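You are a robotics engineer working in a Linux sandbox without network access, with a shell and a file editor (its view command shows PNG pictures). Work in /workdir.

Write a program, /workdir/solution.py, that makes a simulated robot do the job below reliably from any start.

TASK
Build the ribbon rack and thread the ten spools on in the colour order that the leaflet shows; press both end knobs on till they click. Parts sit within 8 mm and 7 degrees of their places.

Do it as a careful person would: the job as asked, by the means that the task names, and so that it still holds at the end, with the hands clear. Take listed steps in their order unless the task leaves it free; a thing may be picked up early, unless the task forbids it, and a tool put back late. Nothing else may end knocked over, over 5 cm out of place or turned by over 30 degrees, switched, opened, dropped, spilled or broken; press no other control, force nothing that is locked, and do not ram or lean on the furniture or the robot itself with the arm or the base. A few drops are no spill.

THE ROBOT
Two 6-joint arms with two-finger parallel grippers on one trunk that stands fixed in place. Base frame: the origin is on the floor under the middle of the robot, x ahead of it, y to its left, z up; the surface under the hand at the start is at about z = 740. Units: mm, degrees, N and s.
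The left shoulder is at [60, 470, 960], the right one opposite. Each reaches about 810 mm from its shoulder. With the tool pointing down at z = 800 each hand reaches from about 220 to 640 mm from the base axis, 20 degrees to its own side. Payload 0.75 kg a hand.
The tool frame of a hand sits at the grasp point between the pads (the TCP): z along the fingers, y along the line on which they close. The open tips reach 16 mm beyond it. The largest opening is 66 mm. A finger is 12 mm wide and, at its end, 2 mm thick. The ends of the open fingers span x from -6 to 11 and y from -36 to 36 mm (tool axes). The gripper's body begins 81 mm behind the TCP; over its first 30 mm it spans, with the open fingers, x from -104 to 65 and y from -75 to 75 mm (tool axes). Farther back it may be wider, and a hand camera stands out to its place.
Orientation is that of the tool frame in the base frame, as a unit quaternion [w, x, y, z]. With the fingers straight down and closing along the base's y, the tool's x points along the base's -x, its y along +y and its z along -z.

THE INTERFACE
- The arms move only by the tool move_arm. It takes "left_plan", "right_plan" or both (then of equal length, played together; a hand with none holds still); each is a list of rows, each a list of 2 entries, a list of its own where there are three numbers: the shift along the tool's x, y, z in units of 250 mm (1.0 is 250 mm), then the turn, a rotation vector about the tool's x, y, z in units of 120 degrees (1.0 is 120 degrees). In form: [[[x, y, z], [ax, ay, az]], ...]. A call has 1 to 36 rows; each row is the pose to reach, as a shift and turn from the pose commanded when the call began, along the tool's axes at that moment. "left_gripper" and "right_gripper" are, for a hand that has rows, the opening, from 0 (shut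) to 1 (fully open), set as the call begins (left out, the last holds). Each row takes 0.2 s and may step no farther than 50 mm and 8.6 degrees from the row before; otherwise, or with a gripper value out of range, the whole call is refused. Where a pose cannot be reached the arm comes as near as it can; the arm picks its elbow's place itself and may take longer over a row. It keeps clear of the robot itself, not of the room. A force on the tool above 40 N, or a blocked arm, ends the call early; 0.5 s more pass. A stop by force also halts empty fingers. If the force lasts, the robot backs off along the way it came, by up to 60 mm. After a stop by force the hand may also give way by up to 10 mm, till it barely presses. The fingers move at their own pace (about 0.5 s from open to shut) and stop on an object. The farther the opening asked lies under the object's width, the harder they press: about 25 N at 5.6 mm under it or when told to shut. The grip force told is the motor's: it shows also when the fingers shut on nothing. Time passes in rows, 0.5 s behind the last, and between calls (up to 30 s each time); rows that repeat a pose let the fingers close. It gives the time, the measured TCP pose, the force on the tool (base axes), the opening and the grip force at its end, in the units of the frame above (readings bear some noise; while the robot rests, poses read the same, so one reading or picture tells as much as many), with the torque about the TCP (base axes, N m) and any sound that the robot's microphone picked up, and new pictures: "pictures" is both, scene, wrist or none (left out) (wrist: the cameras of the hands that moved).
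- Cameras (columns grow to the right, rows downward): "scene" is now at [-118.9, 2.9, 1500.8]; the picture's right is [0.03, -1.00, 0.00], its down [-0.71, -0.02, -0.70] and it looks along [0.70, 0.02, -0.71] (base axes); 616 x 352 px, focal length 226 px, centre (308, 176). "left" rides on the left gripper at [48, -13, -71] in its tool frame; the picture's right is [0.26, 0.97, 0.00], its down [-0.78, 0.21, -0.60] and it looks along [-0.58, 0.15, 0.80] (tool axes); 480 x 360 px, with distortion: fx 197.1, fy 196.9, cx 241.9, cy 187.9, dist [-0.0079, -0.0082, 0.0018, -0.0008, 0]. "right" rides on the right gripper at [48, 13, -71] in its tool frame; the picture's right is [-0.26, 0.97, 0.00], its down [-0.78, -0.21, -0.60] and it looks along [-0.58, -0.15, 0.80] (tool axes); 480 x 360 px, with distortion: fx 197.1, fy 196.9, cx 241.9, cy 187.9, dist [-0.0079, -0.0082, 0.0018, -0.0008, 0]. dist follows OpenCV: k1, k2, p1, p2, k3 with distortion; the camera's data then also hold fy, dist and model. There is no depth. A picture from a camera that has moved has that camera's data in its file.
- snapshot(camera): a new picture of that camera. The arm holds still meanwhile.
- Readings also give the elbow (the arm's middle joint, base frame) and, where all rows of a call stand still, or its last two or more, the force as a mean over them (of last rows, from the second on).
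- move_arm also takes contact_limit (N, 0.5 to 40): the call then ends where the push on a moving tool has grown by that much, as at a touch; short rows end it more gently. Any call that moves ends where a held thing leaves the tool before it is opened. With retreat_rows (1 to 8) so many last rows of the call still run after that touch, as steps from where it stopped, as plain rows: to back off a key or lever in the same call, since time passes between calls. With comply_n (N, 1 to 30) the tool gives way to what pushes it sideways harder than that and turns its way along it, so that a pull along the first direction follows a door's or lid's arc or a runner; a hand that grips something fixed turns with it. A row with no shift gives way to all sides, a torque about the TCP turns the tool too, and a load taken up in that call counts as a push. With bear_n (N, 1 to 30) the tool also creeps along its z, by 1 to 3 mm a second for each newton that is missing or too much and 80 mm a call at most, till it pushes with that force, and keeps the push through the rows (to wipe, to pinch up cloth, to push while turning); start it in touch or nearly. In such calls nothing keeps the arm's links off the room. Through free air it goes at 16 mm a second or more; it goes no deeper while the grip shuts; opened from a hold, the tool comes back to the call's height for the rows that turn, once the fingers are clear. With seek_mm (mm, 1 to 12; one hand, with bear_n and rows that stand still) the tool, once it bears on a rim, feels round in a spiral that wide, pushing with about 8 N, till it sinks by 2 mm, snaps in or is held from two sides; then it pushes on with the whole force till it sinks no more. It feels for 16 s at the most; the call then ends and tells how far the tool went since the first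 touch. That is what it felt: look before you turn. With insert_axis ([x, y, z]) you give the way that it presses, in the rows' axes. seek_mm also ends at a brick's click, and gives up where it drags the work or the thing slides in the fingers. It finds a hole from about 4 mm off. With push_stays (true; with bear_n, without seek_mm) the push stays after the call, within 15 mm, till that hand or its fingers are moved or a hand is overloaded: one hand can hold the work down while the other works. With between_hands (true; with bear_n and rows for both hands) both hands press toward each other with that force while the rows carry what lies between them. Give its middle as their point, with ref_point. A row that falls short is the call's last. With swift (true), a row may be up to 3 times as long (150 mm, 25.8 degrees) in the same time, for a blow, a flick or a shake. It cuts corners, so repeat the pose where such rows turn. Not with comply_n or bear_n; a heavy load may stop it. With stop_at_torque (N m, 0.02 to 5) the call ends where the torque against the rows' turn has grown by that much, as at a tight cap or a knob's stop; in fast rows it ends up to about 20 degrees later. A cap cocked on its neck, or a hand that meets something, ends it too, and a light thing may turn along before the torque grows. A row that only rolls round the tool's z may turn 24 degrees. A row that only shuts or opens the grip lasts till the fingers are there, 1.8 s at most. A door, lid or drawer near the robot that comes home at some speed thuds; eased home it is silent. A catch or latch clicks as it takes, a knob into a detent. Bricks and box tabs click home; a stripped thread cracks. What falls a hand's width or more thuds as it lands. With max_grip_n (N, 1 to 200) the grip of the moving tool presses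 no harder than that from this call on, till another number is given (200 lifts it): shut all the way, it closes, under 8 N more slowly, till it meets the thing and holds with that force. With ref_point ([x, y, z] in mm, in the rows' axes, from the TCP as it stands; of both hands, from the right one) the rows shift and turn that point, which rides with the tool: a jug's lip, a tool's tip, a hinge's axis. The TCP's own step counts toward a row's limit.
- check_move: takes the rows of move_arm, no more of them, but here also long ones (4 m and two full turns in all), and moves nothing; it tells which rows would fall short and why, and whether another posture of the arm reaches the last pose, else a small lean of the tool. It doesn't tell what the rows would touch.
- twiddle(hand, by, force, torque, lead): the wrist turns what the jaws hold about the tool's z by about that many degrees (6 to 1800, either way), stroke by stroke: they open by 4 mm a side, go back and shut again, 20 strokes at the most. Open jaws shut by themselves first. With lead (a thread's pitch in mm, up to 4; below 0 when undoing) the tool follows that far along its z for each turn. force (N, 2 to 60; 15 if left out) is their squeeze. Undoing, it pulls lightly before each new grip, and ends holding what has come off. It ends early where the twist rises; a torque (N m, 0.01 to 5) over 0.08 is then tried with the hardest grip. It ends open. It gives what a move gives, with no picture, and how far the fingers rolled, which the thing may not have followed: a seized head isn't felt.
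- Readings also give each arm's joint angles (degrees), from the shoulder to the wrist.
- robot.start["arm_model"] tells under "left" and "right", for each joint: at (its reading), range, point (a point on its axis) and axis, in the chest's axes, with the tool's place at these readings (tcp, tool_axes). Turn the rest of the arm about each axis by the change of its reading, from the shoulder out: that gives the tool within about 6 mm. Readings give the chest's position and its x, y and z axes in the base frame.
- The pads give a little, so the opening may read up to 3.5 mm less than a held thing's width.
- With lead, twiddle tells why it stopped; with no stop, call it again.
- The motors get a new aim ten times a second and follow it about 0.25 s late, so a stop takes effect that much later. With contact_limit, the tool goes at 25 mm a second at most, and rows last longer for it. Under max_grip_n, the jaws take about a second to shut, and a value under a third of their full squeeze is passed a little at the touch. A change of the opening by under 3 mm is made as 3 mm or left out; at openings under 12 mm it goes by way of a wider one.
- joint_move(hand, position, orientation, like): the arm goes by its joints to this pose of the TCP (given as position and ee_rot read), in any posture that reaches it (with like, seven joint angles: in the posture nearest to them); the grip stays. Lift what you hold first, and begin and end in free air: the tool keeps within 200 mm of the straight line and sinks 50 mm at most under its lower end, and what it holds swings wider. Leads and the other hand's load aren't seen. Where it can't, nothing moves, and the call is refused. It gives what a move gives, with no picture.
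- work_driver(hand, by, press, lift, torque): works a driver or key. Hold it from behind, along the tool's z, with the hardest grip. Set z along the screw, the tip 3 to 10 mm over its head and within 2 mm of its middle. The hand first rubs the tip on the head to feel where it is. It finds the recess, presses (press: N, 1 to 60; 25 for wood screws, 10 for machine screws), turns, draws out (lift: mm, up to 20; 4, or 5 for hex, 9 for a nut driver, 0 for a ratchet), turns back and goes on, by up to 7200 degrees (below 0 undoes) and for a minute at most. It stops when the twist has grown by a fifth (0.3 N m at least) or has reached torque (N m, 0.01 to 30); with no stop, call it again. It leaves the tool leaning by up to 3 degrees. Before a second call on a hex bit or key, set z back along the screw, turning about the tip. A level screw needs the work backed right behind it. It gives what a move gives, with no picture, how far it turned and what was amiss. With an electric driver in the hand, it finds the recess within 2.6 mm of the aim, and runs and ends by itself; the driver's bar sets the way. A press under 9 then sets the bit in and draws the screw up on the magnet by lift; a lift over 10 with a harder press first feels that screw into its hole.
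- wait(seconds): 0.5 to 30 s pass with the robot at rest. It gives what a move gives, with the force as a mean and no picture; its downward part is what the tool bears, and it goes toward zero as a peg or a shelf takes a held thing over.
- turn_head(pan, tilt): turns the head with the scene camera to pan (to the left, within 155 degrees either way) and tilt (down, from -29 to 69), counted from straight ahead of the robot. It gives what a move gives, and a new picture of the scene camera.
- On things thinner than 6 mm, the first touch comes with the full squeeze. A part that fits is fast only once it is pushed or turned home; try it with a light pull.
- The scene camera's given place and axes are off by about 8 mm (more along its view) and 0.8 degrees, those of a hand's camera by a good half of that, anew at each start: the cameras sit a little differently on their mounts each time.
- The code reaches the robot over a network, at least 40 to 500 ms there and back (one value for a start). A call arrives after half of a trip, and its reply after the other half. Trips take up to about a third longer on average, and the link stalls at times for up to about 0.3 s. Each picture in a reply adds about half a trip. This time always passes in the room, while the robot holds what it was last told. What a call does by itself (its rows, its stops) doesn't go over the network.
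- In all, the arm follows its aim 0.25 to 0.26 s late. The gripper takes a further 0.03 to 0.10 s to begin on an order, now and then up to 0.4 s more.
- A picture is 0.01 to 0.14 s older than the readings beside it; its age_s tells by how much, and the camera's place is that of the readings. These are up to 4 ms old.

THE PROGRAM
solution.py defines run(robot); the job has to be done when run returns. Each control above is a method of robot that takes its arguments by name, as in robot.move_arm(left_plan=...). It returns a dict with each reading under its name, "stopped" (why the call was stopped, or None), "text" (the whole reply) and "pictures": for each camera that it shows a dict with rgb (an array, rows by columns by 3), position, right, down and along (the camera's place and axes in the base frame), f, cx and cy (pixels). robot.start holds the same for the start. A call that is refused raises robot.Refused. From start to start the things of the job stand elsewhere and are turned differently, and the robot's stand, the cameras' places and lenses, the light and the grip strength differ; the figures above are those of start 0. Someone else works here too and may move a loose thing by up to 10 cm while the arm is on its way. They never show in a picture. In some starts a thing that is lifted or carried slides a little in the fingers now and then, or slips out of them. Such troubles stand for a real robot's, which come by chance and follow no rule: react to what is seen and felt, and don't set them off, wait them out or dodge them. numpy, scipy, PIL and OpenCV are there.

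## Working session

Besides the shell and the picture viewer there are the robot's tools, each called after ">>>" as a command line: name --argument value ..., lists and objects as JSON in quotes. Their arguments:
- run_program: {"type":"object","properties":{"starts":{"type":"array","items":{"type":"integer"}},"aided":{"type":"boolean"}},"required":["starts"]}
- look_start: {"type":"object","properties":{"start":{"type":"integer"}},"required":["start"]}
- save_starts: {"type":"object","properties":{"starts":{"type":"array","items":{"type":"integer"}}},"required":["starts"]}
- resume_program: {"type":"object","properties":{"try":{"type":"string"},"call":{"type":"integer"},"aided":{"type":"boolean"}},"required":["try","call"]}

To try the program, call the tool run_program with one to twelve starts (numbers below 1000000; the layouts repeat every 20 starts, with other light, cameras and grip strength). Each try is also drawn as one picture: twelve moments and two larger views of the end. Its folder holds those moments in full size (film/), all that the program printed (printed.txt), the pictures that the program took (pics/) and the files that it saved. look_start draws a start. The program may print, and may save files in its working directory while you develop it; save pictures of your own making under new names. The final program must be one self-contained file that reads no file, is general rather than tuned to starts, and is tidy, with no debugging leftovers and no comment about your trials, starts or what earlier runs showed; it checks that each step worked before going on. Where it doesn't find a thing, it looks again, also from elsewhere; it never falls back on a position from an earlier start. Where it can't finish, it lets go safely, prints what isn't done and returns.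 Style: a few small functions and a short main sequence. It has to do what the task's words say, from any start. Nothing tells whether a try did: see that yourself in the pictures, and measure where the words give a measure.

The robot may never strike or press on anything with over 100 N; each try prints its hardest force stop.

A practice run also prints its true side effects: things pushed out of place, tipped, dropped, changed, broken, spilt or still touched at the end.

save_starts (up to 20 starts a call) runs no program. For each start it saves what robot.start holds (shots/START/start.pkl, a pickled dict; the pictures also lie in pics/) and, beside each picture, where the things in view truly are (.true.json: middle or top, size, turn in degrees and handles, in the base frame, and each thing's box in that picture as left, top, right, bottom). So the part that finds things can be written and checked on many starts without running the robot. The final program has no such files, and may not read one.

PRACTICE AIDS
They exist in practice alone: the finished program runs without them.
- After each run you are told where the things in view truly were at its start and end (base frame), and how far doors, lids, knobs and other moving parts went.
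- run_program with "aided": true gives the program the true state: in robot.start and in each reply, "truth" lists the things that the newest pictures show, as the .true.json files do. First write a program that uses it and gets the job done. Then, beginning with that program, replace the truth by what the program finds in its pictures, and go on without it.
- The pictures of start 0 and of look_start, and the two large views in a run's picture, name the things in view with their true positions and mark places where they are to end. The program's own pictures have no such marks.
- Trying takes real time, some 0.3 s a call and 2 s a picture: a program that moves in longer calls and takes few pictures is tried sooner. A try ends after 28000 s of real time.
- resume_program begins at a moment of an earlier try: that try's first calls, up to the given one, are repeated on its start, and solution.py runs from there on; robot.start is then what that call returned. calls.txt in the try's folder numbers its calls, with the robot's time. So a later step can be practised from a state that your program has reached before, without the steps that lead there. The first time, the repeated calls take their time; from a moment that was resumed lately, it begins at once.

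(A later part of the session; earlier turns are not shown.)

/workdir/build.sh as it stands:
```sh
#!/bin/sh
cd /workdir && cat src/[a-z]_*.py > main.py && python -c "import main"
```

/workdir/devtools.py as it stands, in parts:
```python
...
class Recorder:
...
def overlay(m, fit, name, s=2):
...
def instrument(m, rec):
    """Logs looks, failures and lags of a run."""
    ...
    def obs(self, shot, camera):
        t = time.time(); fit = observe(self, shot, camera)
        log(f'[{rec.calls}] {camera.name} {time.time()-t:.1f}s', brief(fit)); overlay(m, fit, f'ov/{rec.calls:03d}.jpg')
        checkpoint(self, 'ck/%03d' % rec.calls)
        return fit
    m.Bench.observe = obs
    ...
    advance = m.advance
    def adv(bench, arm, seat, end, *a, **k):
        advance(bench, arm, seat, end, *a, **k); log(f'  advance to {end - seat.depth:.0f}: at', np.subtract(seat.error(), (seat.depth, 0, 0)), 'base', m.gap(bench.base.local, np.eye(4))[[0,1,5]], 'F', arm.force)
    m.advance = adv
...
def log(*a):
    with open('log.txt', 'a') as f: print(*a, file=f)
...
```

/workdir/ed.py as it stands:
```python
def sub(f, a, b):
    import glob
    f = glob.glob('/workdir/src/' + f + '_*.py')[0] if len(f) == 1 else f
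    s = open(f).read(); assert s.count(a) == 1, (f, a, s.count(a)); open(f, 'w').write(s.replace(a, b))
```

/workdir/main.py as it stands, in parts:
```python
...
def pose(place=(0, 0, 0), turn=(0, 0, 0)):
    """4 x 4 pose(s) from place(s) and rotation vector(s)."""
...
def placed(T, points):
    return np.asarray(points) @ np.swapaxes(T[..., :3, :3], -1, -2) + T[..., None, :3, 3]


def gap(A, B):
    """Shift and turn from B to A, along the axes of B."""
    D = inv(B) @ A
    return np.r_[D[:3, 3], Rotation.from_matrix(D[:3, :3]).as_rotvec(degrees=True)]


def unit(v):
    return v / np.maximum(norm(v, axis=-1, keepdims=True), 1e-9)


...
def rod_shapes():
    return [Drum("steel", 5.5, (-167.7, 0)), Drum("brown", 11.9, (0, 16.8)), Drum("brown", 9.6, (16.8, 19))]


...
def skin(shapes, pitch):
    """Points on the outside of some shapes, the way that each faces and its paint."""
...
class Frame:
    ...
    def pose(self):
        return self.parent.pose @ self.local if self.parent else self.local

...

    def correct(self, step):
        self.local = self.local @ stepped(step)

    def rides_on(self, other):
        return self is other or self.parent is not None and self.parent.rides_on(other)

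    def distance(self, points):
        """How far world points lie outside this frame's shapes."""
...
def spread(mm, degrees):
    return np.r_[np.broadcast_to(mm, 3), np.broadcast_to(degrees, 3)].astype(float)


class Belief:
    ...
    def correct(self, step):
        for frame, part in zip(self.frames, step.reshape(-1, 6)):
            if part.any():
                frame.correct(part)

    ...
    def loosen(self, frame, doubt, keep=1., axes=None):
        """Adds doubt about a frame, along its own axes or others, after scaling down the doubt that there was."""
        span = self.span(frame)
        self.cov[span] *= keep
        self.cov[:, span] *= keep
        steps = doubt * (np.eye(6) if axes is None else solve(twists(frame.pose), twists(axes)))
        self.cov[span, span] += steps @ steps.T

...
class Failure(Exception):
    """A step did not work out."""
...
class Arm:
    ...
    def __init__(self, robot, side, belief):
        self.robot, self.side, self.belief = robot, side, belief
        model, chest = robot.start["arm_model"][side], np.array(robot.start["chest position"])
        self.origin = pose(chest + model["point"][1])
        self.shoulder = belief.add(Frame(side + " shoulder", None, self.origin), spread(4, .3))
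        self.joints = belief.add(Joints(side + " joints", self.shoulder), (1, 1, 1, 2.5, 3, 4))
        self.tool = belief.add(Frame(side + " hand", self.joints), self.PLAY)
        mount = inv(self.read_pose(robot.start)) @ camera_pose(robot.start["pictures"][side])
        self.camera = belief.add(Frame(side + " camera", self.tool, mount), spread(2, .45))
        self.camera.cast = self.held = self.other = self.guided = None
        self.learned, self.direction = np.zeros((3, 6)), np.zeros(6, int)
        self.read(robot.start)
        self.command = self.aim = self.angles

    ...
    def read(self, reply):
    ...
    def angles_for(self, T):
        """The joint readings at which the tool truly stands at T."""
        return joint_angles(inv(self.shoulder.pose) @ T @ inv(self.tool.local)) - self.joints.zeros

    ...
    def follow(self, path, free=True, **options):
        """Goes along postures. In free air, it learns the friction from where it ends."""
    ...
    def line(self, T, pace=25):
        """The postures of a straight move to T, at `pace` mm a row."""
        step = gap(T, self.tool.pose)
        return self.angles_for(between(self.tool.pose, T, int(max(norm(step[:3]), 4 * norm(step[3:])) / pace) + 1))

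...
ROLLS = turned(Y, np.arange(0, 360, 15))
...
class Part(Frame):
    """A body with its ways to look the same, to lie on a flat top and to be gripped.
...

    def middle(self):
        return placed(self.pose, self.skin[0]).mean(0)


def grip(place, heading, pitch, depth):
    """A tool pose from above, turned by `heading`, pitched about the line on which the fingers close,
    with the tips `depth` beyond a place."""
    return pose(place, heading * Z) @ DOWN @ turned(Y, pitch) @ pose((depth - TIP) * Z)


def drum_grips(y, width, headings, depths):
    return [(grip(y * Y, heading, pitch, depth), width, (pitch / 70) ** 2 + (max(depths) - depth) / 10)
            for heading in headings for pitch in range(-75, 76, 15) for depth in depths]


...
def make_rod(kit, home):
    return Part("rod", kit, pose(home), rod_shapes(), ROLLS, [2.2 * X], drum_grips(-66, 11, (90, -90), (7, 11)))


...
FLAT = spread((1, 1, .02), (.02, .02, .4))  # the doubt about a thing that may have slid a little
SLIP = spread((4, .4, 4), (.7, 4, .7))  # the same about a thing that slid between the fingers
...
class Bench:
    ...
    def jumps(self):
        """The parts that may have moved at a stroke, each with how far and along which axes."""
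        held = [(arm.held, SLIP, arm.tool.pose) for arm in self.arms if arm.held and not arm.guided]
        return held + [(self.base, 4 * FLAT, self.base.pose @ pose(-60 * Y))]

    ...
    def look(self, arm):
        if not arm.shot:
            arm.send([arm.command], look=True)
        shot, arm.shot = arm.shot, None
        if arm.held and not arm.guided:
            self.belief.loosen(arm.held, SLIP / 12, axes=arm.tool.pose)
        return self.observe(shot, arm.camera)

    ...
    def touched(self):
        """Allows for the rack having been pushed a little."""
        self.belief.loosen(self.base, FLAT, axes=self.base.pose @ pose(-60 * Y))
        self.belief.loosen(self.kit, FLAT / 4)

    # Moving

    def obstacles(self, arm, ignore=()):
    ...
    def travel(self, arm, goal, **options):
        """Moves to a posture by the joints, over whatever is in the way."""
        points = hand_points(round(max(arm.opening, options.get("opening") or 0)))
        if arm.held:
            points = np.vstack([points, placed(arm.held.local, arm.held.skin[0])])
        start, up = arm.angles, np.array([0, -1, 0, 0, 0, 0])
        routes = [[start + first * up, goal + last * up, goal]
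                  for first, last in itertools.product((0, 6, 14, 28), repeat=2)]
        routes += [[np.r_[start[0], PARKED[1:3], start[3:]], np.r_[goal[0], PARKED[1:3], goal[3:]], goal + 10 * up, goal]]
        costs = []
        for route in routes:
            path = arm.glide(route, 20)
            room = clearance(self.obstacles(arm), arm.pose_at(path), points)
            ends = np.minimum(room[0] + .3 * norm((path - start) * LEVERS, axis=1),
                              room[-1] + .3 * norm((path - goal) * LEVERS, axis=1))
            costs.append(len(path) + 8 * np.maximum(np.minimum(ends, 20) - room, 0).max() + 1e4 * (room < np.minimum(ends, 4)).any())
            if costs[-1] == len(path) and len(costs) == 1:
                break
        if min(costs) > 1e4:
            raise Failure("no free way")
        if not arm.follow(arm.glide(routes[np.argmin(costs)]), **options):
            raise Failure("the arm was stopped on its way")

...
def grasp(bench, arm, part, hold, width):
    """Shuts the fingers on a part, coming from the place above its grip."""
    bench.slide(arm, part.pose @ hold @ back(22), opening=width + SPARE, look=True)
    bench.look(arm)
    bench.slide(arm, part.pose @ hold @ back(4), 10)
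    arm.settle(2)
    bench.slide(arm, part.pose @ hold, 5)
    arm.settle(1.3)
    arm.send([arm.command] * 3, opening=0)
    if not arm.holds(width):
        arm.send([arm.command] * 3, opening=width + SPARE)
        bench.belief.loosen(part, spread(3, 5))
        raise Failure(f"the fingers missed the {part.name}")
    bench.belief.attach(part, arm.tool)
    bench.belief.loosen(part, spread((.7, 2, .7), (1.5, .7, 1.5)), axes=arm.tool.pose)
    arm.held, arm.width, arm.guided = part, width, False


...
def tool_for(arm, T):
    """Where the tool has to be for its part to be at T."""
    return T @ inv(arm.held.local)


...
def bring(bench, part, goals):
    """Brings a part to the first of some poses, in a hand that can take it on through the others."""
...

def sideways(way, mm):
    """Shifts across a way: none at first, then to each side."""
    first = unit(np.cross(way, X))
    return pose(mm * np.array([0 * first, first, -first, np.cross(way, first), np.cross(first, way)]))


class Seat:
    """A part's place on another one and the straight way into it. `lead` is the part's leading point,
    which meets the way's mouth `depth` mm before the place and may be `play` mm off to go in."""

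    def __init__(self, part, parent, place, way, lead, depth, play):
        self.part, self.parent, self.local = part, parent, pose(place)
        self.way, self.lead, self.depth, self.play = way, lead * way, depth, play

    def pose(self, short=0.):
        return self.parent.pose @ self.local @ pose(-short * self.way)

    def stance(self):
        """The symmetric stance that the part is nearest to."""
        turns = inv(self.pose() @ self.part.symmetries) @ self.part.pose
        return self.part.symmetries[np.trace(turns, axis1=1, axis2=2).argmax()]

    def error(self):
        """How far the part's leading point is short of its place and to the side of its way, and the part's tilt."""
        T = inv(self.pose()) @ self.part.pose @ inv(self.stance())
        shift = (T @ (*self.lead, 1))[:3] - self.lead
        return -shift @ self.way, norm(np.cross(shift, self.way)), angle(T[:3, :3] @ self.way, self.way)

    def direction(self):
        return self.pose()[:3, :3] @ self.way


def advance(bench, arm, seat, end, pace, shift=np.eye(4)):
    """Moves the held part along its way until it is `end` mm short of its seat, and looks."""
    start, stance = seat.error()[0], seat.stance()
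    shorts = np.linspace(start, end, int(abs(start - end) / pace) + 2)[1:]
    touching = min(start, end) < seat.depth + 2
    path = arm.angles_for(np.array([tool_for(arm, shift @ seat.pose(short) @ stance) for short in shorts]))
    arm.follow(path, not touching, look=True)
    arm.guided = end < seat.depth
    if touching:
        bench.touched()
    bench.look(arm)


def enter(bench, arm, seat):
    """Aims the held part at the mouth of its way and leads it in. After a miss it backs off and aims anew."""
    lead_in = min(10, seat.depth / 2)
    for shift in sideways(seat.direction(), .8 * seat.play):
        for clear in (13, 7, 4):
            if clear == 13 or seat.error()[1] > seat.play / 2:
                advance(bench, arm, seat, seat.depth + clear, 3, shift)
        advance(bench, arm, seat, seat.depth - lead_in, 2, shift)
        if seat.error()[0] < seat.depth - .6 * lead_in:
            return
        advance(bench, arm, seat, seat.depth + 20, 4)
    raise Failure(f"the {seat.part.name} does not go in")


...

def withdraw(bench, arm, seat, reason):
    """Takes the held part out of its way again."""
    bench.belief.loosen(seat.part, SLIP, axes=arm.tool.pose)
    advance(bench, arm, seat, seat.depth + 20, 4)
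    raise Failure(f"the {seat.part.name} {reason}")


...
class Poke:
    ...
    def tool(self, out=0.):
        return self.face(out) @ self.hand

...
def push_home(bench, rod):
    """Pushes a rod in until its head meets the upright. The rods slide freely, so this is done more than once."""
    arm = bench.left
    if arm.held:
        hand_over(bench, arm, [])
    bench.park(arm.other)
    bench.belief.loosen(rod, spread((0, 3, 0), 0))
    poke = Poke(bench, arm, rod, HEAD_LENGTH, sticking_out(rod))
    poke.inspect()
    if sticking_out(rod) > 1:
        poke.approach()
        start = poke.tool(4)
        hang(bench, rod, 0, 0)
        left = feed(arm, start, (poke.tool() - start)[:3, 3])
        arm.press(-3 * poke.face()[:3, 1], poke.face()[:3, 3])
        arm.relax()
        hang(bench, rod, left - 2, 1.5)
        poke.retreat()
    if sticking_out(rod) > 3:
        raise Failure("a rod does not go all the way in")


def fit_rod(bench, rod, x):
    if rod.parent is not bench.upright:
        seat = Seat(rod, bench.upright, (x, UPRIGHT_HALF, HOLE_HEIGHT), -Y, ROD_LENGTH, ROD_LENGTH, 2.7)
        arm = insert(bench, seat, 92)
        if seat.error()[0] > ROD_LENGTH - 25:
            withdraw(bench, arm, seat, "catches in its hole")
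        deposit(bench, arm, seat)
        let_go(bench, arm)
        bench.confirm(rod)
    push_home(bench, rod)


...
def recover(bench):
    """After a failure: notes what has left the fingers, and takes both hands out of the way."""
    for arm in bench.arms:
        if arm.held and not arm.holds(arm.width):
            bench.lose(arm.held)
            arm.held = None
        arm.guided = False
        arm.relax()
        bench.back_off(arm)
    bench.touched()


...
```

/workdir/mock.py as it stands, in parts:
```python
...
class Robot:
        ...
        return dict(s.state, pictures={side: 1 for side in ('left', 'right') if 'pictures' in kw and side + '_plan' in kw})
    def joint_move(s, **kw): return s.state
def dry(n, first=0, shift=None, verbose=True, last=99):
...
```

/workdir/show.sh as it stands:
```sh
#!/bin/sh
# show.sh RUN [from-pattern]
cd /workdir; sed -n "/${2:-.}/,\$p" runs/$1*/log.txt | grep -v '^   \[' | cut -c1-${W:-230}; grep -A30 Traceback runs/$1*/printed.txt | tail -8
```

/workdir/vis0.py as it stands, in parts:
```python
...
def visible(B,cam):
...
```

```bash
cd /workdir
python - <<'E'
from ed import sub
# no 'guided' any more
sub('d', "self.camera.cast = self.held = self.other = self.guided = None", "self.camera.cast = self.held = self.other = None")
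sub('f', "for arm in self.arms if arm.held and not arm.guided]", "for arm in self.arms if arm.held]")
sub('f', "        if arm.held and not arm.guided:\n", "        if arm.held:\n")
sub('g', "arm.held, arm.width, arm.guided = part, width, False", "arm.held, arm.width = part, width")
sub('z', "        arm.guided = False\n", "")
sub('f', '''        self.belief.loosen(self.kit, FLAT / 4)
''', '''        self.belief.loosen(self.kit, FLAT / 4)
        if self.upright.parent is self.base:
            self.belief.loosen(self.upright, spread(0, (.3, 0, 0)))
''')
sub('e', '''def drum_grips(y, width, headings, depths):
    return [(grip(y * Y, heading, pitch, depth), width, (pitch / 70) ** 2 + (max(depths) - depth) / 10)
            for heading in headings for pitch in range(-75, 76, 15) for depth in depths]''',
'''def drum_grips(y, width, headings, depths, lean=75):
    return [(grip(y * Y, heading, pitch, depth), width, (pitch / lean) ** 2 + (max(depths) - depth) / 10)
            for heading in headings for pitch in range(-lean, lean + 1, 15) for depth in depths]''')
sub('e', '''    return Part("rod", kit, pose(home), rod_shapes(), ROLLS, [2.2 * X], drum_grips(-66, 11, (90, -90), (7, 11)))''',
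'''    grips = drum_grips(-42, 11, (-90,), (7, 11), 30)  # from here the hand's camera sees both ends
    return Part("rod", kit, pose(home), rod_shapes(), ROLLS, [2.2 * X], grips)''')
sub('e', '''    def middle(self):
        return placed(self.pose, self.skin[0]).mean(0)
''', '''    def correct(self, step):
        """A round part is never turned about its own axis, since no picture can tell that turn."""
        super().correct(step * (1, 1, 1, 1, len(self.symmetries) < len(ROLLS), 1))

    def middle(self):
        return placed(self.pose, self.skin[0]).mean(0)
''')
s=open('src/h_fitting.py').read()
a=s.index("def sideways"); b=s.index("class Seat")
s=s[:a]+'''def sideways(way):
    """Unit vectors across a way: a zero one first, then up, down and to both sides."""
    up = unit(np.cross(way, X)) * np.sign(np.cross(way, X) @ (0, .1, 1))
    return np.array([0 * up, up, -up, np.cross(way, up), np.cross(up, way)])


'''+s[b:]
a=s.index("def advance"); b=s.index("def withdraw")
s=s[:a]+'''def advance(arm, seat, end, shift=0 * X, look=False):
    """Moves the held part along its way until it is `end` mm short of its seat. Tells whether it got there."""
    start, stance = seat.error()[0], seat.stance()
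    shorts = np.linspace(start, end, int(abs(start - end) / 4) + 2)[1:]
    path = arm.angles_for(np.array([tool_for(arm, pose(shift) @ seat.pose(short) @ stance) for short in shorts]))
    arm.follow(path, min(start, end) > seat.depth, look=look)
    return seat.error()[0] < end + 4


def enter(bench, arm, seat):
    """Aims the held part at the mouth of its way and creeps in. After a miss it backs off and aims anew."""
    lead_in = min(12, .6 * seat.depth)
    for shift in seat.play / 2 * np.tile(sideways(seat.direction()), (2, 1))[:8]:
        for clear in (13, 8):
            advance(arm, seat, seat.depth + clear, shift, look=True)
            bench.look(arm)
        clears = np.linspace(5, -lead_in, round((5 + lead_in) / seat.play) + 1)
        entered = all(advance(arm, seat, seat.depth + clear, shift) for clear in clears)
        bench.touched()
        if entered:
            bench.belief.loosen(seat.part, SLIP / 4, axes=arm.tool.pose)
            bench.look(arm)
            if seat.error()[0] < seat.depth - lead_in / 2:
                return
        advance(arm, seat, seat.depth + 18, look=True)
        bench.belief.loosen(seat.part, SLIP / 2, axes=arm.tool.pose)
        bench.look(arm)
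    raise Failure(f"the {seat.part.name} does not go in")


def feed(arm, start, stroke, mouth, step=11):
    """Moves the tool from a pose by a stroke, in short steps. Where it catches, it backs off and tries
    again, tilted a little about the mouth of the way. Returns how much of the stroke is left."""
    way, distance = unit(stroke), norm(stroke)
    done = (arm.tool.pose - start)[:3, 3] @ way
    for side in np.vstack([1.2 * sideways(way), 2.6 * sideways(way)[1:]]):
        tilt = pose(mouth, np.cross(side, way)) @ pose(-mouth)
        gain = stride = 0
        while done < distance - 2.5 and gain >= stride / 2:
            stride = min(step, distance - done)
            arm.follow(arm.line(tilt @ pose((done + stride) * way) @ start, 4), free=False)
            gain = (arm.tool.pose - start)[:3, 3] @ way - done
            done += gain
        if done > distance - 4:
            break
        done -= 3
        arm.follow(arm.line(pose(done * way) @ start, 2), free=False)
    return distance - done


def insert(bench, seat, end):
    """Leads a part into its way until it is `end` mm short of its seat. Returns the arm, which still holds it."""
    arm = bring(bench, seat.part, [seat.pose(seat.depth + 20), seat.pose(end)])
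    enter(bench, arm, seat)
    short = seat.error()[0]
    feed(arm, tool_for(arm, seat.pose(short) @ seat.stance()), (short - end) * seat.direction(), seat.mouth())
    bench.touched()
    return arm


'''+s[b:]
open('src/h_fitting.py','w').write(s)
sub('h', '''        return self.pose()[:3, :3] @ self.way
''', '''        return self.pose()[:3, :3] @ self.way

    def mouth(self):
        return (self.pose(self.depth) @ (*self.lead, 1))[:3]
''')
sub('h', '''    advance(bench, arm, seat, seat.depth + 20, 4)
    raise Failure(f"the {seat.part.name} {reason}")''', '''    advance(arm, seat, seat.depth + 20, look=True)
    bench.look(arm)
    raise Failure(f"the {seat.part.name} {reason}")''')
sub('h', "left = feed(arm, start, (poke.tool() - start)[:3, 3])", "left = feed(arm, start, (poke.tool() - start)[:3, 3], rod.pose[:3, 3] - 60 * rod.pose[:3, 1])")
sub('h', "arm = insert(bench, seat, 92)", "arm = insert(bench, seat, 72)")
sub('devtools.py', '''    def adv(bench, arm, seat, end, *a, **k):
        advance(bench, arm, seat, end, *a, **k); log(f'  advance to {end - seat.depth:.0f}: at', np.subtract(seat.error(), (seat.depth, 0, 0)), 'base', m.gap(bench.base.local, np.eye(4))[[0,1,5]], 'F', arm.force)''',
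'''    def adv(arm, seat, end, *a, **k):
        r = advance(arm, seat, end, *a, **k)
        T = np.linalg.inv(seat.pose()) @ seat.part.pose @ np.linalg.inv(seat.stance())
        log(f'  advance to {end - seat.depth:.0f}: at {seat.error()[0] - seat.depth:.1f}', np.delete((T @ (*seat.lead, 1))[:3] - seat.lead, abs(seat.way).argmax()).round(1), 'tilt', m.gap(T, np.eye(4))[3:].round(1), 'F', arm.force, '' if r else 'BLOCKED')
        return r''')
sub('devtools.py', '''overlay(m, fit, f'ov/{rec.calls:03d}.jpg')''', '''overlay(m, fit, f'ov/{rec.calls:03d}.jpg')
        for arm in self.arms:
            if arm.held: log('    held', arm.held.local[:3, 3].round(1), arm.held.local[:3, 1].round(3) * 57.3, 'base', m.gap(self.base.local, np.eye(4))[[0,1,5]].round(1), 'upr', m.gap(self.upright.local, np.eye(4))[[1,3]].round(1))''')
E
./build.sh && cat > rods.py <<'E'
import sys; sys.path.insert(0, '/workdir')
from devtools import *
import main as m
def run(robot):
    rec = Recorder(robot); instrument(m, rec)
    leaflet = m.leaflet; m.leaflet = lambda bench: leaflet(bench)[:4]
    m.run(rec)
    log('END', rec.calls, rec.reply['time'])
E
cp rods.py solution.py; sed -i "s/def joint_move(s, \*\*kw): return s.state/def joint_move(s, **kw): return s.state/" mock.py; OMP_NUM_THREADS=1 python mock.py 0 | head -4
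```

```text
0 upright L:w42,z[0.0.-1.] st0.0 (0s)
0 far rod L:w11,z[0.3-0.-1.] st0.1 pokeL0.8 (1s)
0 near rod L:w11,z[-0.-0.-1.] st0.1 pokeL0.8 (1s)
0 red spool R:w47,z[-0.0.3-1.] st0.1 (1s)
Traceback (most recent call last):
  File "/workdir/mock.py", line 60, in <module>
    for n in sys.argv[1].split(','): dry(int(n), int(sys.argv[2]) if len(sys.argv) > 2 else 0)
                                     ~~~^^^^^^^^^^^^^^^^^^^^^^^^^^^^^^^^^^^^^^^^^^^^^^^^^^^^^^
  File "/workdir/mock.py", line 56, in dry
    if verbose: print(n, name, *out, f'({time.time() - t0:.0f}s)', flush=True)
                ~~~~~^^^^^^^^^^^^^^^^^^^^^^^^^^^^^^^^^^^^^^^^^^^^^^^^^^^^^^^^^
BrokenPipeError: [Errno 32] Broken pipe
Exception ignored on flushing sys.stdout:
BrokenPipeError: [Errno 32] Broken pipe
```

>>> run_program --starts '[0,1,5,9,17,19]'

```text
start 0: the program ran to its end; ended at 318 s after 144 calls; force stops 0; side effects: none; picture: runs/033_start0/film.png
truly, at the start (base frame, mm): white upright middle [480.0, 251.0, 797.0], turned -90.0 degrees; headed rod middle [342.0, 104.0, 767.0], turned 0.0 degrees; blue ribbon spool middle [471.0, -105.0, 772.0], turned 0.0 degrees; purple ribbon spool middle [388.0, -161.0, 772.0], turned 0.0 degrees; pink ribbon spool middle [554.0, -105.0, 772.0], turned 0.0 degrees; grey ribbon spool middle [388.0, -49.0, 772.0], turned 0.0 degrees; black ribbon spool middle [305.0, -105.0, 772.0], turned 0.0 degrees; headed rod middle [286.0, 104.0, 767.0], turned 0.0 degrees; red ribbon spool middle [554.0, -161.0, 772.0], turned 0.0 degrees; orange ribbon spool middle [305.0, -49.0, 772.0], turned 0.0 degrees; yellow ribbon spool middle [471.0, -161.0, 772.0], turned 0.0 degrees; green ribbon spool middle [305.0, -161.0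, 772.0], turned 0.0 degrees; teal ribbon spool middle [388.0, -105.0, 772.0], turned 0.0 degrees; white tie bar middle [400.0, 340.0, 765.0], turned 35.0 degrees; brown end knob middle [325.0, 330.0, 761.0], turned 0.0 degrees; brown end knob middle [325.0, 267.0, 761.0], turned 0.0 degrees
truly, at the end (base frame, mm): white upright middle [475.0, 158.0, 804.0], turned 90.0 degrees; headed rod middle [518.0, 104.0, 824.0], turned 175.0 degrees; blue ribbon spool middle [471.0, -106.0, 772.0], turned 0.0 degrees; purple ribbon spool middle [388.0, -162.0, 772.0], turned 0.0 degrees; pink ribbon spool middle [554.0, -106.0, 772.0], turned 0.0 degrees; grey ribbon spool middle [388.0, -50.0, 772.0], turned 0.0 degrees; black ribbon spool middle [305.0, -106.0, 772.0], turned 0.0 degrees; headed rod middle [432.0, 104.0, 824.0], turned 5.0 degrees; red ribbon spool middle [554.0, -162.0, 772.0], turned 0.0 degrees; orange ribbon spool middle [305.0, -50.0, 772.0], turned 0.0 degrees; yellow ribbon spool middle [471.0, -162.0, 772.0], turned 0.0 degrees; green ribbon spool middle [305.0, -162.0, 772.0], turned 0.0 degrees; teal ribbon spool middle [388.0, -106.0, 772.0], turned 0.0 degrees; white tie bar middle [400.0, 340.0, 765.0], turned 35.0 degrees; brown end knob middle [325.0, 330.0, 761.0], turned 0.0 degrees; brown end knob middle [325.0, 267.0, 761.0], turned 0.0 degrees
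The rack is built.

start 1: the program ran to its end; ended at 289 s after 146 calls; force stops 0; side effects: none; picture: runs/033_start1/film.png
truly, at the start (base frame, mm): white upright middle [521.0, 180.0, 797.0], turned 138.0 degrees; headed rod middle [342.0, 4.0, 767.0], turned 0.0 degrees; blue ribbon spool middle [471.0, -205.0, 772.0], turned 0.0 degrees; purple ribbon spool middle [388.0, -261.0, 772.0], turned 0.0 degrees; pink ribbon spool middle [554.0, -205.0, 772.0], turned 0.0 degrees; grey ribbon spool middle [388.0, -149.0, 772.0], turned 0.0 degrees; black ribbon spool middle [305.0, -205.0, 772.0], turned 0.0 degrees; headed rod middle [286.0, 4.0, 767.0], turned 0.0 degrees; red ribbon spool middle [554.0, -261.0, 772.0], turned 0.0 degrees; orange ribbon spool middle [305.0, -149.0, 772.0], turned 0.0 degrees; yellow ribbon spool middle [471.0, -261.0, 772.0], turned 0.0 degrees; green ribbon spool middle [305.0, -261.0, 772.0], turned 0.0 degrees; teal ribbon spool middle [388.0, -205.0, 772.0], turned 0.0 degrees; white tie bar middle [376.0, 268.0, 765.0], turned -97.0 degrees; brown end knob middle [325.0, 230.0, 761.0], turned 0.0 degrees; brown end knob middle [325.0, 167.0, 761.0], turned 0.0 degrees
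truly, at the end (base frame, mm): white upright middle [475.0, 58.0, 804.0], turned 90.0 degrees; headed rod middle [518.0, 4.0, 824.0], turned 5.0 degrees; blue ribbon spool middle [471.0, -206.0, 772.0], turned 0.0 degrees; purple ribbon spool middle [388.0, -262.0, 772.0], turned 0.0 degrees; pink ribbon spool middle [554.0, -206.0, 772.0], turned 0.0 degrees; grey ribbon spool middle [388.0, -150.0, 772.0], turned 0.0 degrees; black ribbon spool middle [305.0, -206.0, 772.0], turned 0.0 degrees; headed rod middle [432.0, 4.0, 824.0], turned 5.0 degrees; red ribbon spool middle [554.0, -262.0, 772.0], turned 0.0 degrees; orange ribbon spool middle [305.0, -150.0, 772.0], turned 0.0 degrees; yellow ribbon spool middle [471.0, -262.0, 772.0], turned 0.0 degrees; green ribbon spool middle [305.0, -262.0, 772.0], turned 0.0 degrees; teal ribbon spool middle [388.0, -206.0, 772.0], turned 0.0 degrees; white tie bar middle [376.0, 267.0, 765.0], turned -97.0 degrees; brown end knob middle [325.0, 230.0, 761.0], turned 0.0 degrees; brown end knob middle [325.0, 167.0, 761.0], turned 0.0 degrees
The rack is built.

start 5: the program ran to its end; ended at 320 s after 152 calls; force stops 0; side effects: none; picture: runs/033_start5/film.png
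truly, at the start (base frame, mm): white upright middle [530.0, 351.0, 797.0], turned -90.0 degrees; headed rod middle [392.0, 204.0, 767.0], turned 0.0 degrees; blue ribbon spool middle [521.0, -5.0, 772.0], turned 0.0 degrees; purple ribbon spool middle [438.0, -61.0, 772.0], turned 0.0 degrees; pink ribbon spool middle [604.0, -5.0, 772.0], turned 0.0 degrees; grey ribbon spool middle [438.0, 51.0, 772.0], turned 0.0 degrees; black ribbon spool middle [355.0, -5.0, 772.0], turned 0.0 degrees; headed rod middle [336.0, 204.0, 767.0], turned 0.0 degrees; red ribbon spool middle [604.0, -61.0, 772.0], turned 0.0 degrees; orange ribbon spool middle [355.0, 51.0, 772.0], turned 0.0 degrees; yellow ribbon spool middle [521.0, -61.0, 772.0], turned 0.0 degrees; green ribbon spool middle [355.0, -61.0, 772.0], turned 0.0 degrees; teal ribbon spool middle [438.0, -5.0, 772.0], turned 0.0 degrees; white tie bar middle [530.0, 434.0, 765.0], turned -90.0 degrees; brown end knob middle [375.0, 430.0, 761.0], turned 0.0 degrees; brown end knob middle [375.0, 367.0, 761.0], turned 0.0 degrees
truly, at the end (base frame, mm): white upright middle [525.0, 257.0, 805.0], turned -90.0 degrees; headed rod middle [567.0, 203.0, 823.0], turned 167.0 degrees; blue ribbon spool middle [521.0, -5.0, 772.0], turned 0.0 degrees; purple ribbon spool middle [438.0, -61.0, 772.0], turned 0.0 degrees; pink ribbon spool middle [604.0, -5.0, 772.0], turned 0.0 degrees; grey ribbon spool middle [438.0, 51.0, 772.0], turned 0.0 degrees; black ribbon spool middle [355.0, -5.0, 772.0], turned 0.0 degrees; headed rod middle [482.0, 203.0, 823.0], turned 13.0 degrees; red ribbon spool middle [604.0, -61.0, 772.0], turned 0.0 degrees; orange ribbon spool middle [355.0, 51.0, 772.0], turned 0.0 degrees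; yellow ribbon spool middle [521.0, -61.0, 772.0], turned 0.0 degrees; green ribbon spool middle [355.0, -61.0, 772.0], turned 0.0 degrees; teal ribbon spool middle [438.0, -5.0, 772.0], turned 0.0 degrees; white tie bar middle [530.0, 434.0, 765.0], turned -90.0 degrees; brown end knob middle [375.0, 430.0, 761.0], turned 0.0 degrees; brown end knob middle [375.0, 367.0, 761.0], turned 0.0 degrees
Trying again: the kit is not to be seen.
The rack is built.

start 9: the program ran to its end; ended at 899 s after 475 calls; force stops 0; side effects: ribbon rod1 is still touched; picture: runs/033_start9/film.png
truly, at the start (base frame, mm): white upright middle [580.0, 251.0, 797.0], turned -90.0 degrees; headed rod middle [442.0, 104.0, 767.0], turned 0.0 degrees; blue ribbon spool middle [571.0, -105.0, 772.0], turned 0.0 degrees; purple ribbon spool middle [488.0, -161.0, 772.0], turned 0.0 degrees; pink ribbon spool middle [654.0, -105.0, 772.0], turned 0.0 degrees; grey ribbon spool middle [488.0, -49.0, 772.0], turned 0.0 degrees; black ribbon spool middle [405.0, -105.0, 772.0], turned 0.0 degrees; headed rod middle [386.0, 104.0, 767.0], turned 0.0 degrees; red ribbon spool middle [654.0, -161.0, 772.0], turned 0.0 degrees; orange ribbon spool middle [405.0, -49.0, 772.0], turned 0.0 degrees; yellow ribbon spool middle [571.0, -161.0, 772.0], turned 0.0 degrees; green ribbon spool middle [405.0, -161.0, 772.0], turned 0.0 degrees; teal ribbon spool middle [488.0, -105.0, 772.0], turned 0.0 degrees; white tie bar middle [580.0, 334.0, 765.0], turned -90.0 degrees; brown end knob middle [425.0, 330.0, 761.0], turned 0.0 degrees; brown end knob middle [425.0, 267.0, 761.0], turned 0.0 degrees
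truly, at the end (base frame, mm): white upright middle [576.0, 156.0, 805.0], turned -90.0 degrees; headed rod middle [619.0, 103.0, 823.0], turned 13.0 degrees; blue ribbon spool middle [571.0, -106.0, 773.0], turned 0.0 degrees; purple ribbon spool middle [488.0, -162.0, 773.0], turned 0.0 degrees; pink ribbon spool middle [654.0, -106.0, 773.0], turned 0.0 degrees; grey ribbon spool middle [488.0, -50.0, 773.0], turned 0.0 degrees; black ribbon spool middle [405.0, -106.0, 773.0], turned 0.0 degrees; headed rod middle [530.0, 288.0, 819.0], turned 10.0 degrees; red ribbon spool middle [654.0, -162.0, 773.0], turned 0.0 degrees; orange ribbon spool middle [405.0, -50.0, 773.0], turned 0.0 degrees; yellow ribbon spool middle [571.0, -162.0, 773.0], turned 0.0 degrees; green ribbon spool middle [405.0, -162.0, 773.0], turned 0.0 degrees; teal ribbon spool middle [488.0, -106.0, 773.0], turned 0.0 degrees; white tie bar middle [580.0, 333.0, 765.0], turned -90.0 degrees; brown end knob middle [425.0, 329.0, 761.0], turned 0.0 degrees; brown end knob middle [425.0, 266.0, 761.0], turned 0.0 degrees
Trying again: the upright does not go in.
Trying again: the rod does not go in.
Trying again: the rod does not go in.
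Trying again: the rod does not go in.
Trying again: the rod does not go in.
Stopped, since the rod does not go in. Not done: near rod.
The left hand is not clear: no hand reaches there.

start 17: the program ran to its end; ended at 659 s after 398 calls; force stops 0; side effects: none; picture: runs/033_start17/film.png
truly, at the start (base frame, mm): white upright middle [580.0, 201.0, 797.0], turned -90.0 degrees; headed rod middle [442.0, 54.0, 767.0], turned 0.0 degrees; blue ribbon spool middle [571.0, -155.0, 772.0], turned 0.0 degrees; purple ribbon spool middle [488.0, -211.0, 772.0], turned 0.0 degrees; pink ribbon spool middle [654.0, -155.0, 772.0], turned 0.0 degrees; grey ribbon spool middle [488.0, -99.0, 772.0], turned 0.0 degrees; black ribbon spool middle [405.0, -155.0, 772.0], turned 0.0 degrees; headed rod middle [386.0, 54.0, 767.0], turned 0.0 degrees; red ribbon spool middle [654.0, -211.0, 772.0], turned 0.0 degrees; orange ribbon spool middle [405.0, -99.0, 772.0], turned 0.0 degrees; yellow ribbon spool middle [571.0, -211.0, 772.0], turned 0.0 degrees; green ribbon spool middle [405.0, -211.0, 772.0], turned 0.0 degrees; teal ribbon spool middle [488.0, -155.0, 772.0], turned 0.0 degrees; white tie bar middle [549.0, 299.0, 765.0], turned -89.0 degrees; brown end knob middle [425.0, 280.0, 761.0], turned 0.0 degrees; brown end knob middle [425.0, 217.0, 761.0], turned 0.0 degrees
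truly, at the end (base frame, mm): white upright middle [575.0, 107.0, 804.0], turned -90.0 degrees; headed rod middle [610.0, 157.0, 827.0], turned -95.0 degrees; blue ribbon spool middle [571.0, -156.0, 773.0], turned 0.0 degrees; purple ribbon spool middle [488.0, -212.0, 773.0], turned 0.0 degrees; pink ribbon spool middle [654.0, -156.0, 773.0], turned 0.0 degrees; grey ribbon spool middle [488.0, -100.0, 773.0], turned 0.0 degrees; black ribbon spool middle [405.0, -156.0, 773.0], turned 0.0 degrees; headed rod middle [386.0, 54.0, 767.0], turned 0.0 degrees; red ribbon spool middle [654.0, -212.0, 773.0], turned 0.0 degrees; orange ribbon spool middle [405.0, -100.0, 773.0], turned 0.0 degrees; yellow ribbon spool middle [571.0, -212.0, 773.0], turned 0.0 degrees; green ribbon spool middle [405.0, -212.0, 773.0], turned 0.0 degrees; teal ribbon spool middle [488.0, -156.0, 773.0], turned 0.0 degrees; white tie bar middle [549.0, 299.0, 765.0], turned -89.0 degrees; brown end knob middle [425.0, 280.0, 761.0], turned 0.0 degrees; brown end knob middle [425.0, 217.0, 761.0], turned 0.0 degrees
Trying again: the rod does not go in.
Trying again: the rod does not go in.
Trying again: the rod does not go in.
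Trying again: the rod does not go in.
Stopped, since the rod is not where it should be. Not done: far rod, near rod.

start 19: the program ran to its end; ended at 259 s after 133 calls; force stops 0; side effects: none; picture: runs/033_start19/film.png
truly, at the start (base frame, mm): white upright middle [514.0, 196.0, 797.0], turned -105.0 degrees; headed rod middle [342.0, 54.0, 767.0], turned 0.0 degrees; blue ribbon spool middle [471.0, -155.0, 772.0], turned 0.0 degrees; purple ribbon spool middle [388.0, -211.0, 772.0], turned 0.0 degrees; pink ribbon spool middle [554.0, -155.0, 772.0], turned 0.0 degrees; grey ribbon spool middle [388.0, -99.0, 772.0], turned 0.0 degrees; black ribbon spool middle [305.0, -155.0, 772.0], turned 0.0 degrees; headed rod middle [286.0, 54.0, 767.0], turned 0.0 degrees; red ribbon spool middle [554.0, -211.0, 772.0], turned 0.0 degrees; orange ribbon spool middle [305.0, -99.0, 772.0], turned 0.0 degrees; yellow ribbon spool middle [471.0, -211.0, 772.0], turned 0.0 degrees; green ribbon spool middle [305.0, -211.0, 772.0], turned 0.0 degrees; teal ribbon spool middle [388.0, -155.0, 772.0], turned 0.0 degrees; white tie bar middle [608.0, 325.0, 756.0], turned -97.0 degrees; brown end knob middle [325.0, 280.0, 761.0], turned 0.0 degrees; brown end knob middle [325.0, 217.0, 761.0], turned 0.0 degrees
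truly, at the end (base frame, mm): white upright middle [475.0, 107.0, 805.0], turned -90.0 degrees; headed rod middle [518.0, 53.0, 823.0], turned 167.0 degrees; blue ribbon spool middle [471.0, -156.0, 773.0], turned 0.0 degrees; purple ribbon spool middle [388.0, -212.0, 773.0], turned 0.0 degrees; pink ribbon spool middle [554.0, -156.0, 773.0], turned 0.0 degrees; grey ribbon spool middle [388.0, -100.0, 773.0], turned 0.0 degrees; black ribbon spool middle [305.0, -156.0, 773.0], turned 0.0 degrees; headed rod middle [432.0, 53.0, 823.0], turned 13.0 degrees; red ribbon spool middle [554.0, -212.0, 773.0], turned 0.0 degrees; orange ribbon spool middle [305.0, -100.0, 773.0], turned 0.0 degrees; yellow ribbon spool middle [471.0, -212.0, 773.0], turned 0.0 degrees; green ribbon spool middle [305.0, -212.0, 773.0], turned 0.0 degrees; teal ribbon spool middle [388.0, -156.0, 773.0], turned 0.0 degrees; white tie bar middle [608.0, 325.0, 756.0], turned -97.0 degrees; brown end knob middle [325.0, 280.0, 761.0], turned 0.0 degrees; brown end knob middle [325.0, 217.0, 761.0], turned 0.0 degrees
The rack is built.
```

```bash
cd /workdir; for s in 0 1 5; do echo "--- $s"; W=130 ./show.sh 033_start$s/ fit_rod | grep -v 'camera\|checkpoint\|grasp\|== p\|choose\|approach' | sed 's/np.float64//g; s/array//g' ; done
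```

```text
--- 0
--- 1
--- 5sed: can't read runs/033_start0/*/log.txt: No such file or directory
grep: runs/033_start0/*/printed.txt: No such file or directory
sed: can't read runs/033_start1/*/log.txt: No such file or directory
grep: runs/033_start1/*/printed.txt: No such file or directory
sed: can't read runs/033_start5/*/log.txt: No such file or directory
grep: runs/033_start5/*/printed.txt: No such file or directory
```

```bash
cd /workdir && cat > show.sh <<'E'
#!/bin/sh
# show.sh RUN_startN [from-pattern] [lines]
cd /workdir; sed -n "/${2:-.}/,\$p" runs/$1/log.txt | grep -v "^   \[\|checkpoint${X:+\|$X}" | sed 's/np.float64//g; s/array//g; s/  */ /g' | cut -c1-${W:-160} | head -${3:-80}; grep -A30 Traceback runs/$1/printed.txt | tail -8
E
X='choose\|grasp' ./show.sh 033_start9 fit_upright 50;  X='choose\|grasp' ./show.sh 033_start17 fit_rod 60
```

```text
##### fit_upright time 77.2
== pick upright
[16] left camera 0.2s kit:167/0.92/0.73 upright:123/0.97/0.86
 [16-16] confirm ('upright', True, ([ 4.96, 92.56, -0.17, -0.14, 0.03, 0.05]))
[17] left camera 0.2s kit:107/0.87/0.70 upright:106/0.92/0.85
[22] left camera 0.1s kit:34/1.00/0.64 upright:63/0.92/0.89
 held [12. -0.5 72.4] [-0.06 57.3 0.06] base [-0.2 0. 0. ] upr [-0.5 0.1]
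[23] left camera 0.2s kit:77/0.82/0.73 upright:63/0.87/0.78
 held [12. 0.2 72.5] [-0.17 57.3 -0.4 ] base [-0.2 0. 0. ] upr [0.2 0.2]
 advance to 13: at 5.4 [-4.8 -1.1] tilt [ 0.4 0.8 -0.1] F [ 20.6 -13.3 -4.6] 
[24] left camera 0.2s kit:71/0.76/0.85 upright:63/0.81/0.91
 held [12. 0.5 72.5] [-0.23 57.3 -0.63] base [-0.2 0. 0. ] upr [0.5 0.3]
 advance to 8: at 3.7 [-2.4 0.1] tilt [ 0.1 0.3 -0. ] F [ 20.6 -13.9 -5. ] 
[25] left camera 0.2s kit:73/0.88/0.85 upright:63/0.79/0.92
 held [11.8 0.7 72.5] [-0.23 57.3 -0.74] base [-0.2 0. 0. ] upr [0.7 0.3]
 advance to 5: at 2.2 [-2.5 2.8] tilt [0.3 0.4 0.4] F [-6.3 2.3 -1.9] 
 advance to 3: at 1.3 [-0. 1.9] tilt [0.2 0.1 0.1] F [-2.1 0.3 -1.3] 
 advance to 1: at 0.4 [0.5 1.8] tilt [0.2 0.1 0.1] F [-17.1 11.9 0.7] 
 advance to -1: at 0.4 [0.5 2. ] tilt [ 0.3 0.1 -0. ] F [-7. 6.2 4.3] 
 advance to -4: at 0.4 [0.6 2. ] tilt [ 0.4 -0. -0. ] F [-8.2 4.9 5.4] 
 advance to -6: at -0.1 [1. 1.6] tilt [ 0.3 -0.2 -0.3] F [ 7.6 -4.2 11.2] BLOCKED
 advance to 18: at 18.2 [-0.5 -3.1] tilt [-0.2 0.1 -0.2] F [ 0.5 0.5 -8. ] 
[32] left camera 0.3s kit:98/0.88/0.85 upright:63/0.84/0.93
 held [12.3 1.1 72.3] [ 0.06 57.3 -1.09] base [-0. -0.1 -0. ] upr [ 1.1 -0.2]
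 advance to 13: at 9.8 [-1.6 0.4] tilt [0.3 0.2 0. ] F [-2.1 0.7 -0.9] 
[33] left camera 0.2s kit:84/0.88/0.85 upright:63/0.86/0.92
 held [12.2 1.1 72.3] [ 0.06 57.3 -1.15] base [ 0. -0. -0.] upr [ 1.1 -0.2]
 advance to 8: at 5.6 [-2.1 2.1] tilt [ 0.3 0.5 -0.1] F [ 14.2 -10.2 -6.7] 
[34] left camera 0.2s kit:77/0.82/0.85 upright:63/0.83/0.91
 held [12. 1.2 72.2] [ 0. 57.3 -1.2] base [-0. -0. -0.] upr [ 1.2 -0.2]
 advance to 5: at 4.6 [-0.8 1.3] tilt [ 0.1 0. -0.1] F [ 20. -13.5 -5. ] 
 advance to 3: at 3.5 [1.3 0.9] tilt [-0.4 -0.2 -0.1] F [-5.3 2.6 -1.3] 
 advance to 1: at 0.0 [0.8 0.9] tilt [ 0.2 0.2 -0.2] F [-16.3 10.6 -3. ] 
 advance to -1: at -0.9 [-1.5 0.5] tilt [ 0.3 0.2 -0.1] F [ 20.2 -12.1 -5.6] 
 advance to -4: at -0.5 [-1.2 0.5] tilt [0. 0.3 0.1] F [ 4.7 -4.8 -5.3] 
 advance to -6: at -1.4 [0.3 0.4] tilt [-0.1 -0.1 0.1] F [-12. 6.1 1.2] BLOCKED
 advance to 18: at 19.8 [ 2.3 -2.7] tilt [-0.3 -0.6 0.3] F [16.8 -9.7 -5.7] 
[41] left camera 0.4s kit:111/0.91/0.85 upright:63/0.89/0.92
 held [11.9 1.3 72.3] [ 0.06 57.3 -1.26] base [-0.1 -0.2 -0. ] upr [ 1.3 -0.3]
 advance to 13: at 13.0 [-0.3 0.4] tilt [0. 0.1 0.2] F [ 0.8 -2. -0.3] 
[42] left camera 0.2s kit:88/0.88/0.85 upright:63/0.90/0.91
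 held [11.9 1.4 72.3] [ 0.06 57.3 -1.26] base [-0. -0.2 -0. ] upr [ 1.4 -0.2]
 advance to 8: at 7.1 [-2. -2.5] tilt [ 0. 0.1 -0.4] F [ 1.1 0.2 -0.2] 
[43] left camera 0.2s kit:87/0.82/0.86 upright:63/0.84/0.92
 held [11.7 1.3 72.3] [ 0.06 57.3 -1.26] base [ 0. -0.2 -0. ] upr [ 1.3 -0.2]
 advance to 5: at 3.3 [-1.1 -0.3] tilt [ 0. 0.1 -0.3] F [-2.7 1.1 -0.3] 
 advance to 3: at 0.1 [ 0.5 -0.6] tilt [ 0. 0.1 -0.1] F [-13.1 7.6 -2.8] 
 advance to 1: at 0.3 [-0.7 -0.4] tilt [-0.1 0.2 -0.2] F [16.6 -9.5 -7.1] 
 advance to -1: at -0.1 [-0.2 -0.2] tilt [ 0.3 -0. -0.1] F [-7.9 5.3 -0.8] 
 advance to -4: at -1.9 [ 0.9 -0.7] tilt [-0. -0. 0.2] F [ 1.6 -1. 1.3] 
##### fit_rod rod 43 time 113.8
== pick rod
[41] left camera 0.4s kit:441/0.81/0.77 rod:141/0.60/0.80 green:46/0.76/0.22! purple:52/0.81/0.25!
 [41-41] confirm ('rod', True, ([-133.47, 21.27, 18.34, -0.06, -0. , -0.08]))
[42] left camera 0.4s kit:256/0.73/0.79 rod:141/0.67/0.77
[48] left camera 1.0s kit:142/0.67/0.78 rod:74/0.65/0.76
 held [42.1 0.5 2.9] [57.3 0.4 -0.34] base [-0. 0.2 -0.1] upr [0.1 0.2]
[49] left camera 0.6s kit:161/0.89/0.69 rod:95/0.63/0.70
 held [42.7 0.6 1. ] [56.67 -0.92 -8.31] base [-0. 0.2 -0.1] upr [0.1 0.2]
 advance to 13: at 14.0 [-1.1 -3.6] tilt [ 0.4 0.2 -0.1] F [-8.3 3.1 1.5] 
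[50] left camera 0.7s kit:119/0.92/0.79 rod:69/0.74/0.73
 held [42.8 0.5 0.6] [56.73 -0.92 -8.19] base [-0.1 0.2 -0. ] upr [0. 0.2]
 advance to 8: at 9.5 [ 0.1 -0.5] tilt [0.3 0. 0.1] F [-11.5 4.7 1.1] 
[51] left camera 0.3s kit:111/0.92/0.80 rod:71/0.75/0.72
 held [42.8 0.5 0.5] [56.73 -0.92 -8.08] base [-0.1 0.2 -0. ] upr [-0. 0.1]
 advance to 5: at 6.1 [ 0.6 -0.7] tilt [0. 0.1 0.1] F [-10.2 4.5 0.8] 
 advance to 2: at 2.1 [-0.1 0.3] tilt [-0. 0.1 0.1] F [-11.7 5.7 1.4] 
 advance to -1: at 0.0 [0.1 0. ] tilt [0. 0.1 0.1] F [-10.3 5.6 1.1] 
 advance to -4: at -0.1 [ 2. -0.2] tilt [0.1 0.2 0.4] F [-10.1 5.7 1. ] 
 advance to -6: at -0.7 [2.6 0.6] tilt [-0. -0. 0.3] F [-9.9 7. 1.7] BLOCKED
 advance to 18: at 17.0 [-1.6 -0.8] tilt [-0.2 0.2 -0.3] F [12.5 -4.6 -5.2] 
[57] left camera 1.8s kit:129/0.91/0.79 rod:74/0.72/0.74
 held [42.8 0.4 1.1] [56.61 -1.2 -8.65] base [-0.2 0.3 -0. ] upr [-0.1 -0.1]
 advance to 13: at 14.0 [-1.3 -1.4] tilt [0.2 0.2 0.1] F [-0.6 0.3 -5.8] 
[58] left camera 0.7s kit:124/0.94/0.80 rod:73/0.75/0.73
 held [42.9 0.4 0.8] [56.67 -1.15 -8.54] base [-0.2 0.3 -0. ] upr [-0.1 -0.2]
 advance to 8: at 8.5 [0.7 2. ] tilt [0. 0.1 0.1] F [-10.5 4.5 1.4] 
[59] left camera 0.3s kit:111/0.91/0.81 rod:71/0.79/0.72
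 held [42.9 0.4 0.8] [56.61 -1.2 -8.65] base [-0.3 0.5 -0.1] upr [-0.1 -0.2]
 advance to 5: at 5.7 [0.1 0.1] tilt [0.2 0.3 0.2] F [-10.2 4.3 1.6] 
 advance to 2: at 1.8 [-0.6 1.6] tilt [ 0.2 -0.1 -0.3] F [-10.3 4.5 1.6] 
 advance to -1: at -0.7 [0.2 2.5] tilt [-0.2 -0. 0.3] F [-11.3 4.9 0.9] 
 advance to -4: at -0.6 [0. 0.5] tilt [ 0.5 -0.1 -0.2] F [-10.7 6.1 1.5] 
 advance to -6: at -1.9 [2. 1.3] tilt [ 0.3 -0. 0.3] F [-9.8 7.7 1.2] BLOCKED
 advance to 18: at 16.1 [-0.4 0.3] tilt [-0.1 -0.1 -0.2] F [11.9 -6. -5. ] 
[65] left camera 1.6s kit:125/0.93/0.79 rod:74/0.69/0.73
 held [42.8 0.5 1.3] [56.56 -1.26 -8.94] base [-0.3 0.6 -0.1] upr [-0.1 -0.4]
 advance to 13: at 12.9 [ 0.2 -0.3] tilt [-0.2 -0. -0. ] F [-11.3 4.7 1.8] 
[66] left camera 0.4s kit:119/0.91/0.79 rod:72/0.72/0.72
 held [42.9 0.5 1.3] [56.56 -1.32 -9.11] base [-0.3 0.6 -0.1] upr [-0.1 -0.5]
 advance to 8: at 8.3 [-0.9 -1.1] tilt [ 0. -0. -0.3] F [-10.8 5.6 1. ] 
[67] left camera 0.8s kit:108/0.92/0.80 rod:71/0.66/0.74
 held [42.8 0.4 1.3] [56.56 -1.32 -9.17] base [-0.3 0.5 -0.2] upr [-0.1 -0.5]
 advance to 5: at 4.6 [ 0.2 -0.5] tilt [ 0.1 -0.1 -0. ] F [-10.9 4.9 1.2] 
 advance to 2: at 2.6 [-0.1 -0.8] tilt [-0.1 0. 0.1] F [-10.5 4.8 2.2] 
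 advance to -1: at -0.9 [ 0.3 -1.2] tilt [-0.2 0.1 0.1] F [-11.6 6.3 1.7] 
 advance to -4: at -1.1 [ 1.5 -1.3] tilt [-0.3 0.1 0.3] F [-9.5 4.8 0.9] 
 advance to -6: at -2.3 [ 2.5 -1.4] tilt [-0.2 0.1 0.4] F [-11.4 5.1 0.8] 
 advance to -9: at -2.3 [ 2.8 -2.5] tilt [0.2 0. 0.6] F [-9.9 7. 3.4] BLOCKED
 advance to 18: at 16.5 [-0.2 -0.7] tilt [ 0.1 0. -0.2] F [11.6 -3.9 -4.1] 
[74] left camera 1.8s kit:125/0.91/0.79 rod:74/0.72/0.74
 held [42.8 0.5 1.7] [56.5 -1.38 -9.4 ] base [-0.3 0.4 -0.2] upr [-0.1 -0.5]
 advance to 13: at 12.0 [-2. -1.3] tilt [ 0.4 -0. -0.3] F [11.5 -4.5 -4.7] 
[75] left camera 0.8s kit:111/0.90/0.80 rod:71/0.69/0.74
 held [42.9 0.5 1.6] [56.5 -1.43 -9.34] base [-0.3 0.4 -0.3] upr [-0.1 -0.6]
 advance to 8: at 8.6 [0.5 0.8] tilt [-0.3 -0.1 0.3] F [-10.8 4.5 1.6] 
[76] left camera 0.9s kit:110/0.90/0.80 rod:72/0.67/0.73
 held [42.9 0.5 1.4] [56.5 -1.43 -9.4 ] base [-0.3 0.3 -0.3] upr [-0.1 -0.6]
 advance to 5: at 5.5 [-0.9 0.5] tilt [-0.2 -0.2 0. ] F [-10. 3.9 2. ] 
 advance to 2: at 2.1 [-1.9 0.2] tilt [-0.1 -0.1 -0.1] F [-10.6 5.6 0.9] 
```

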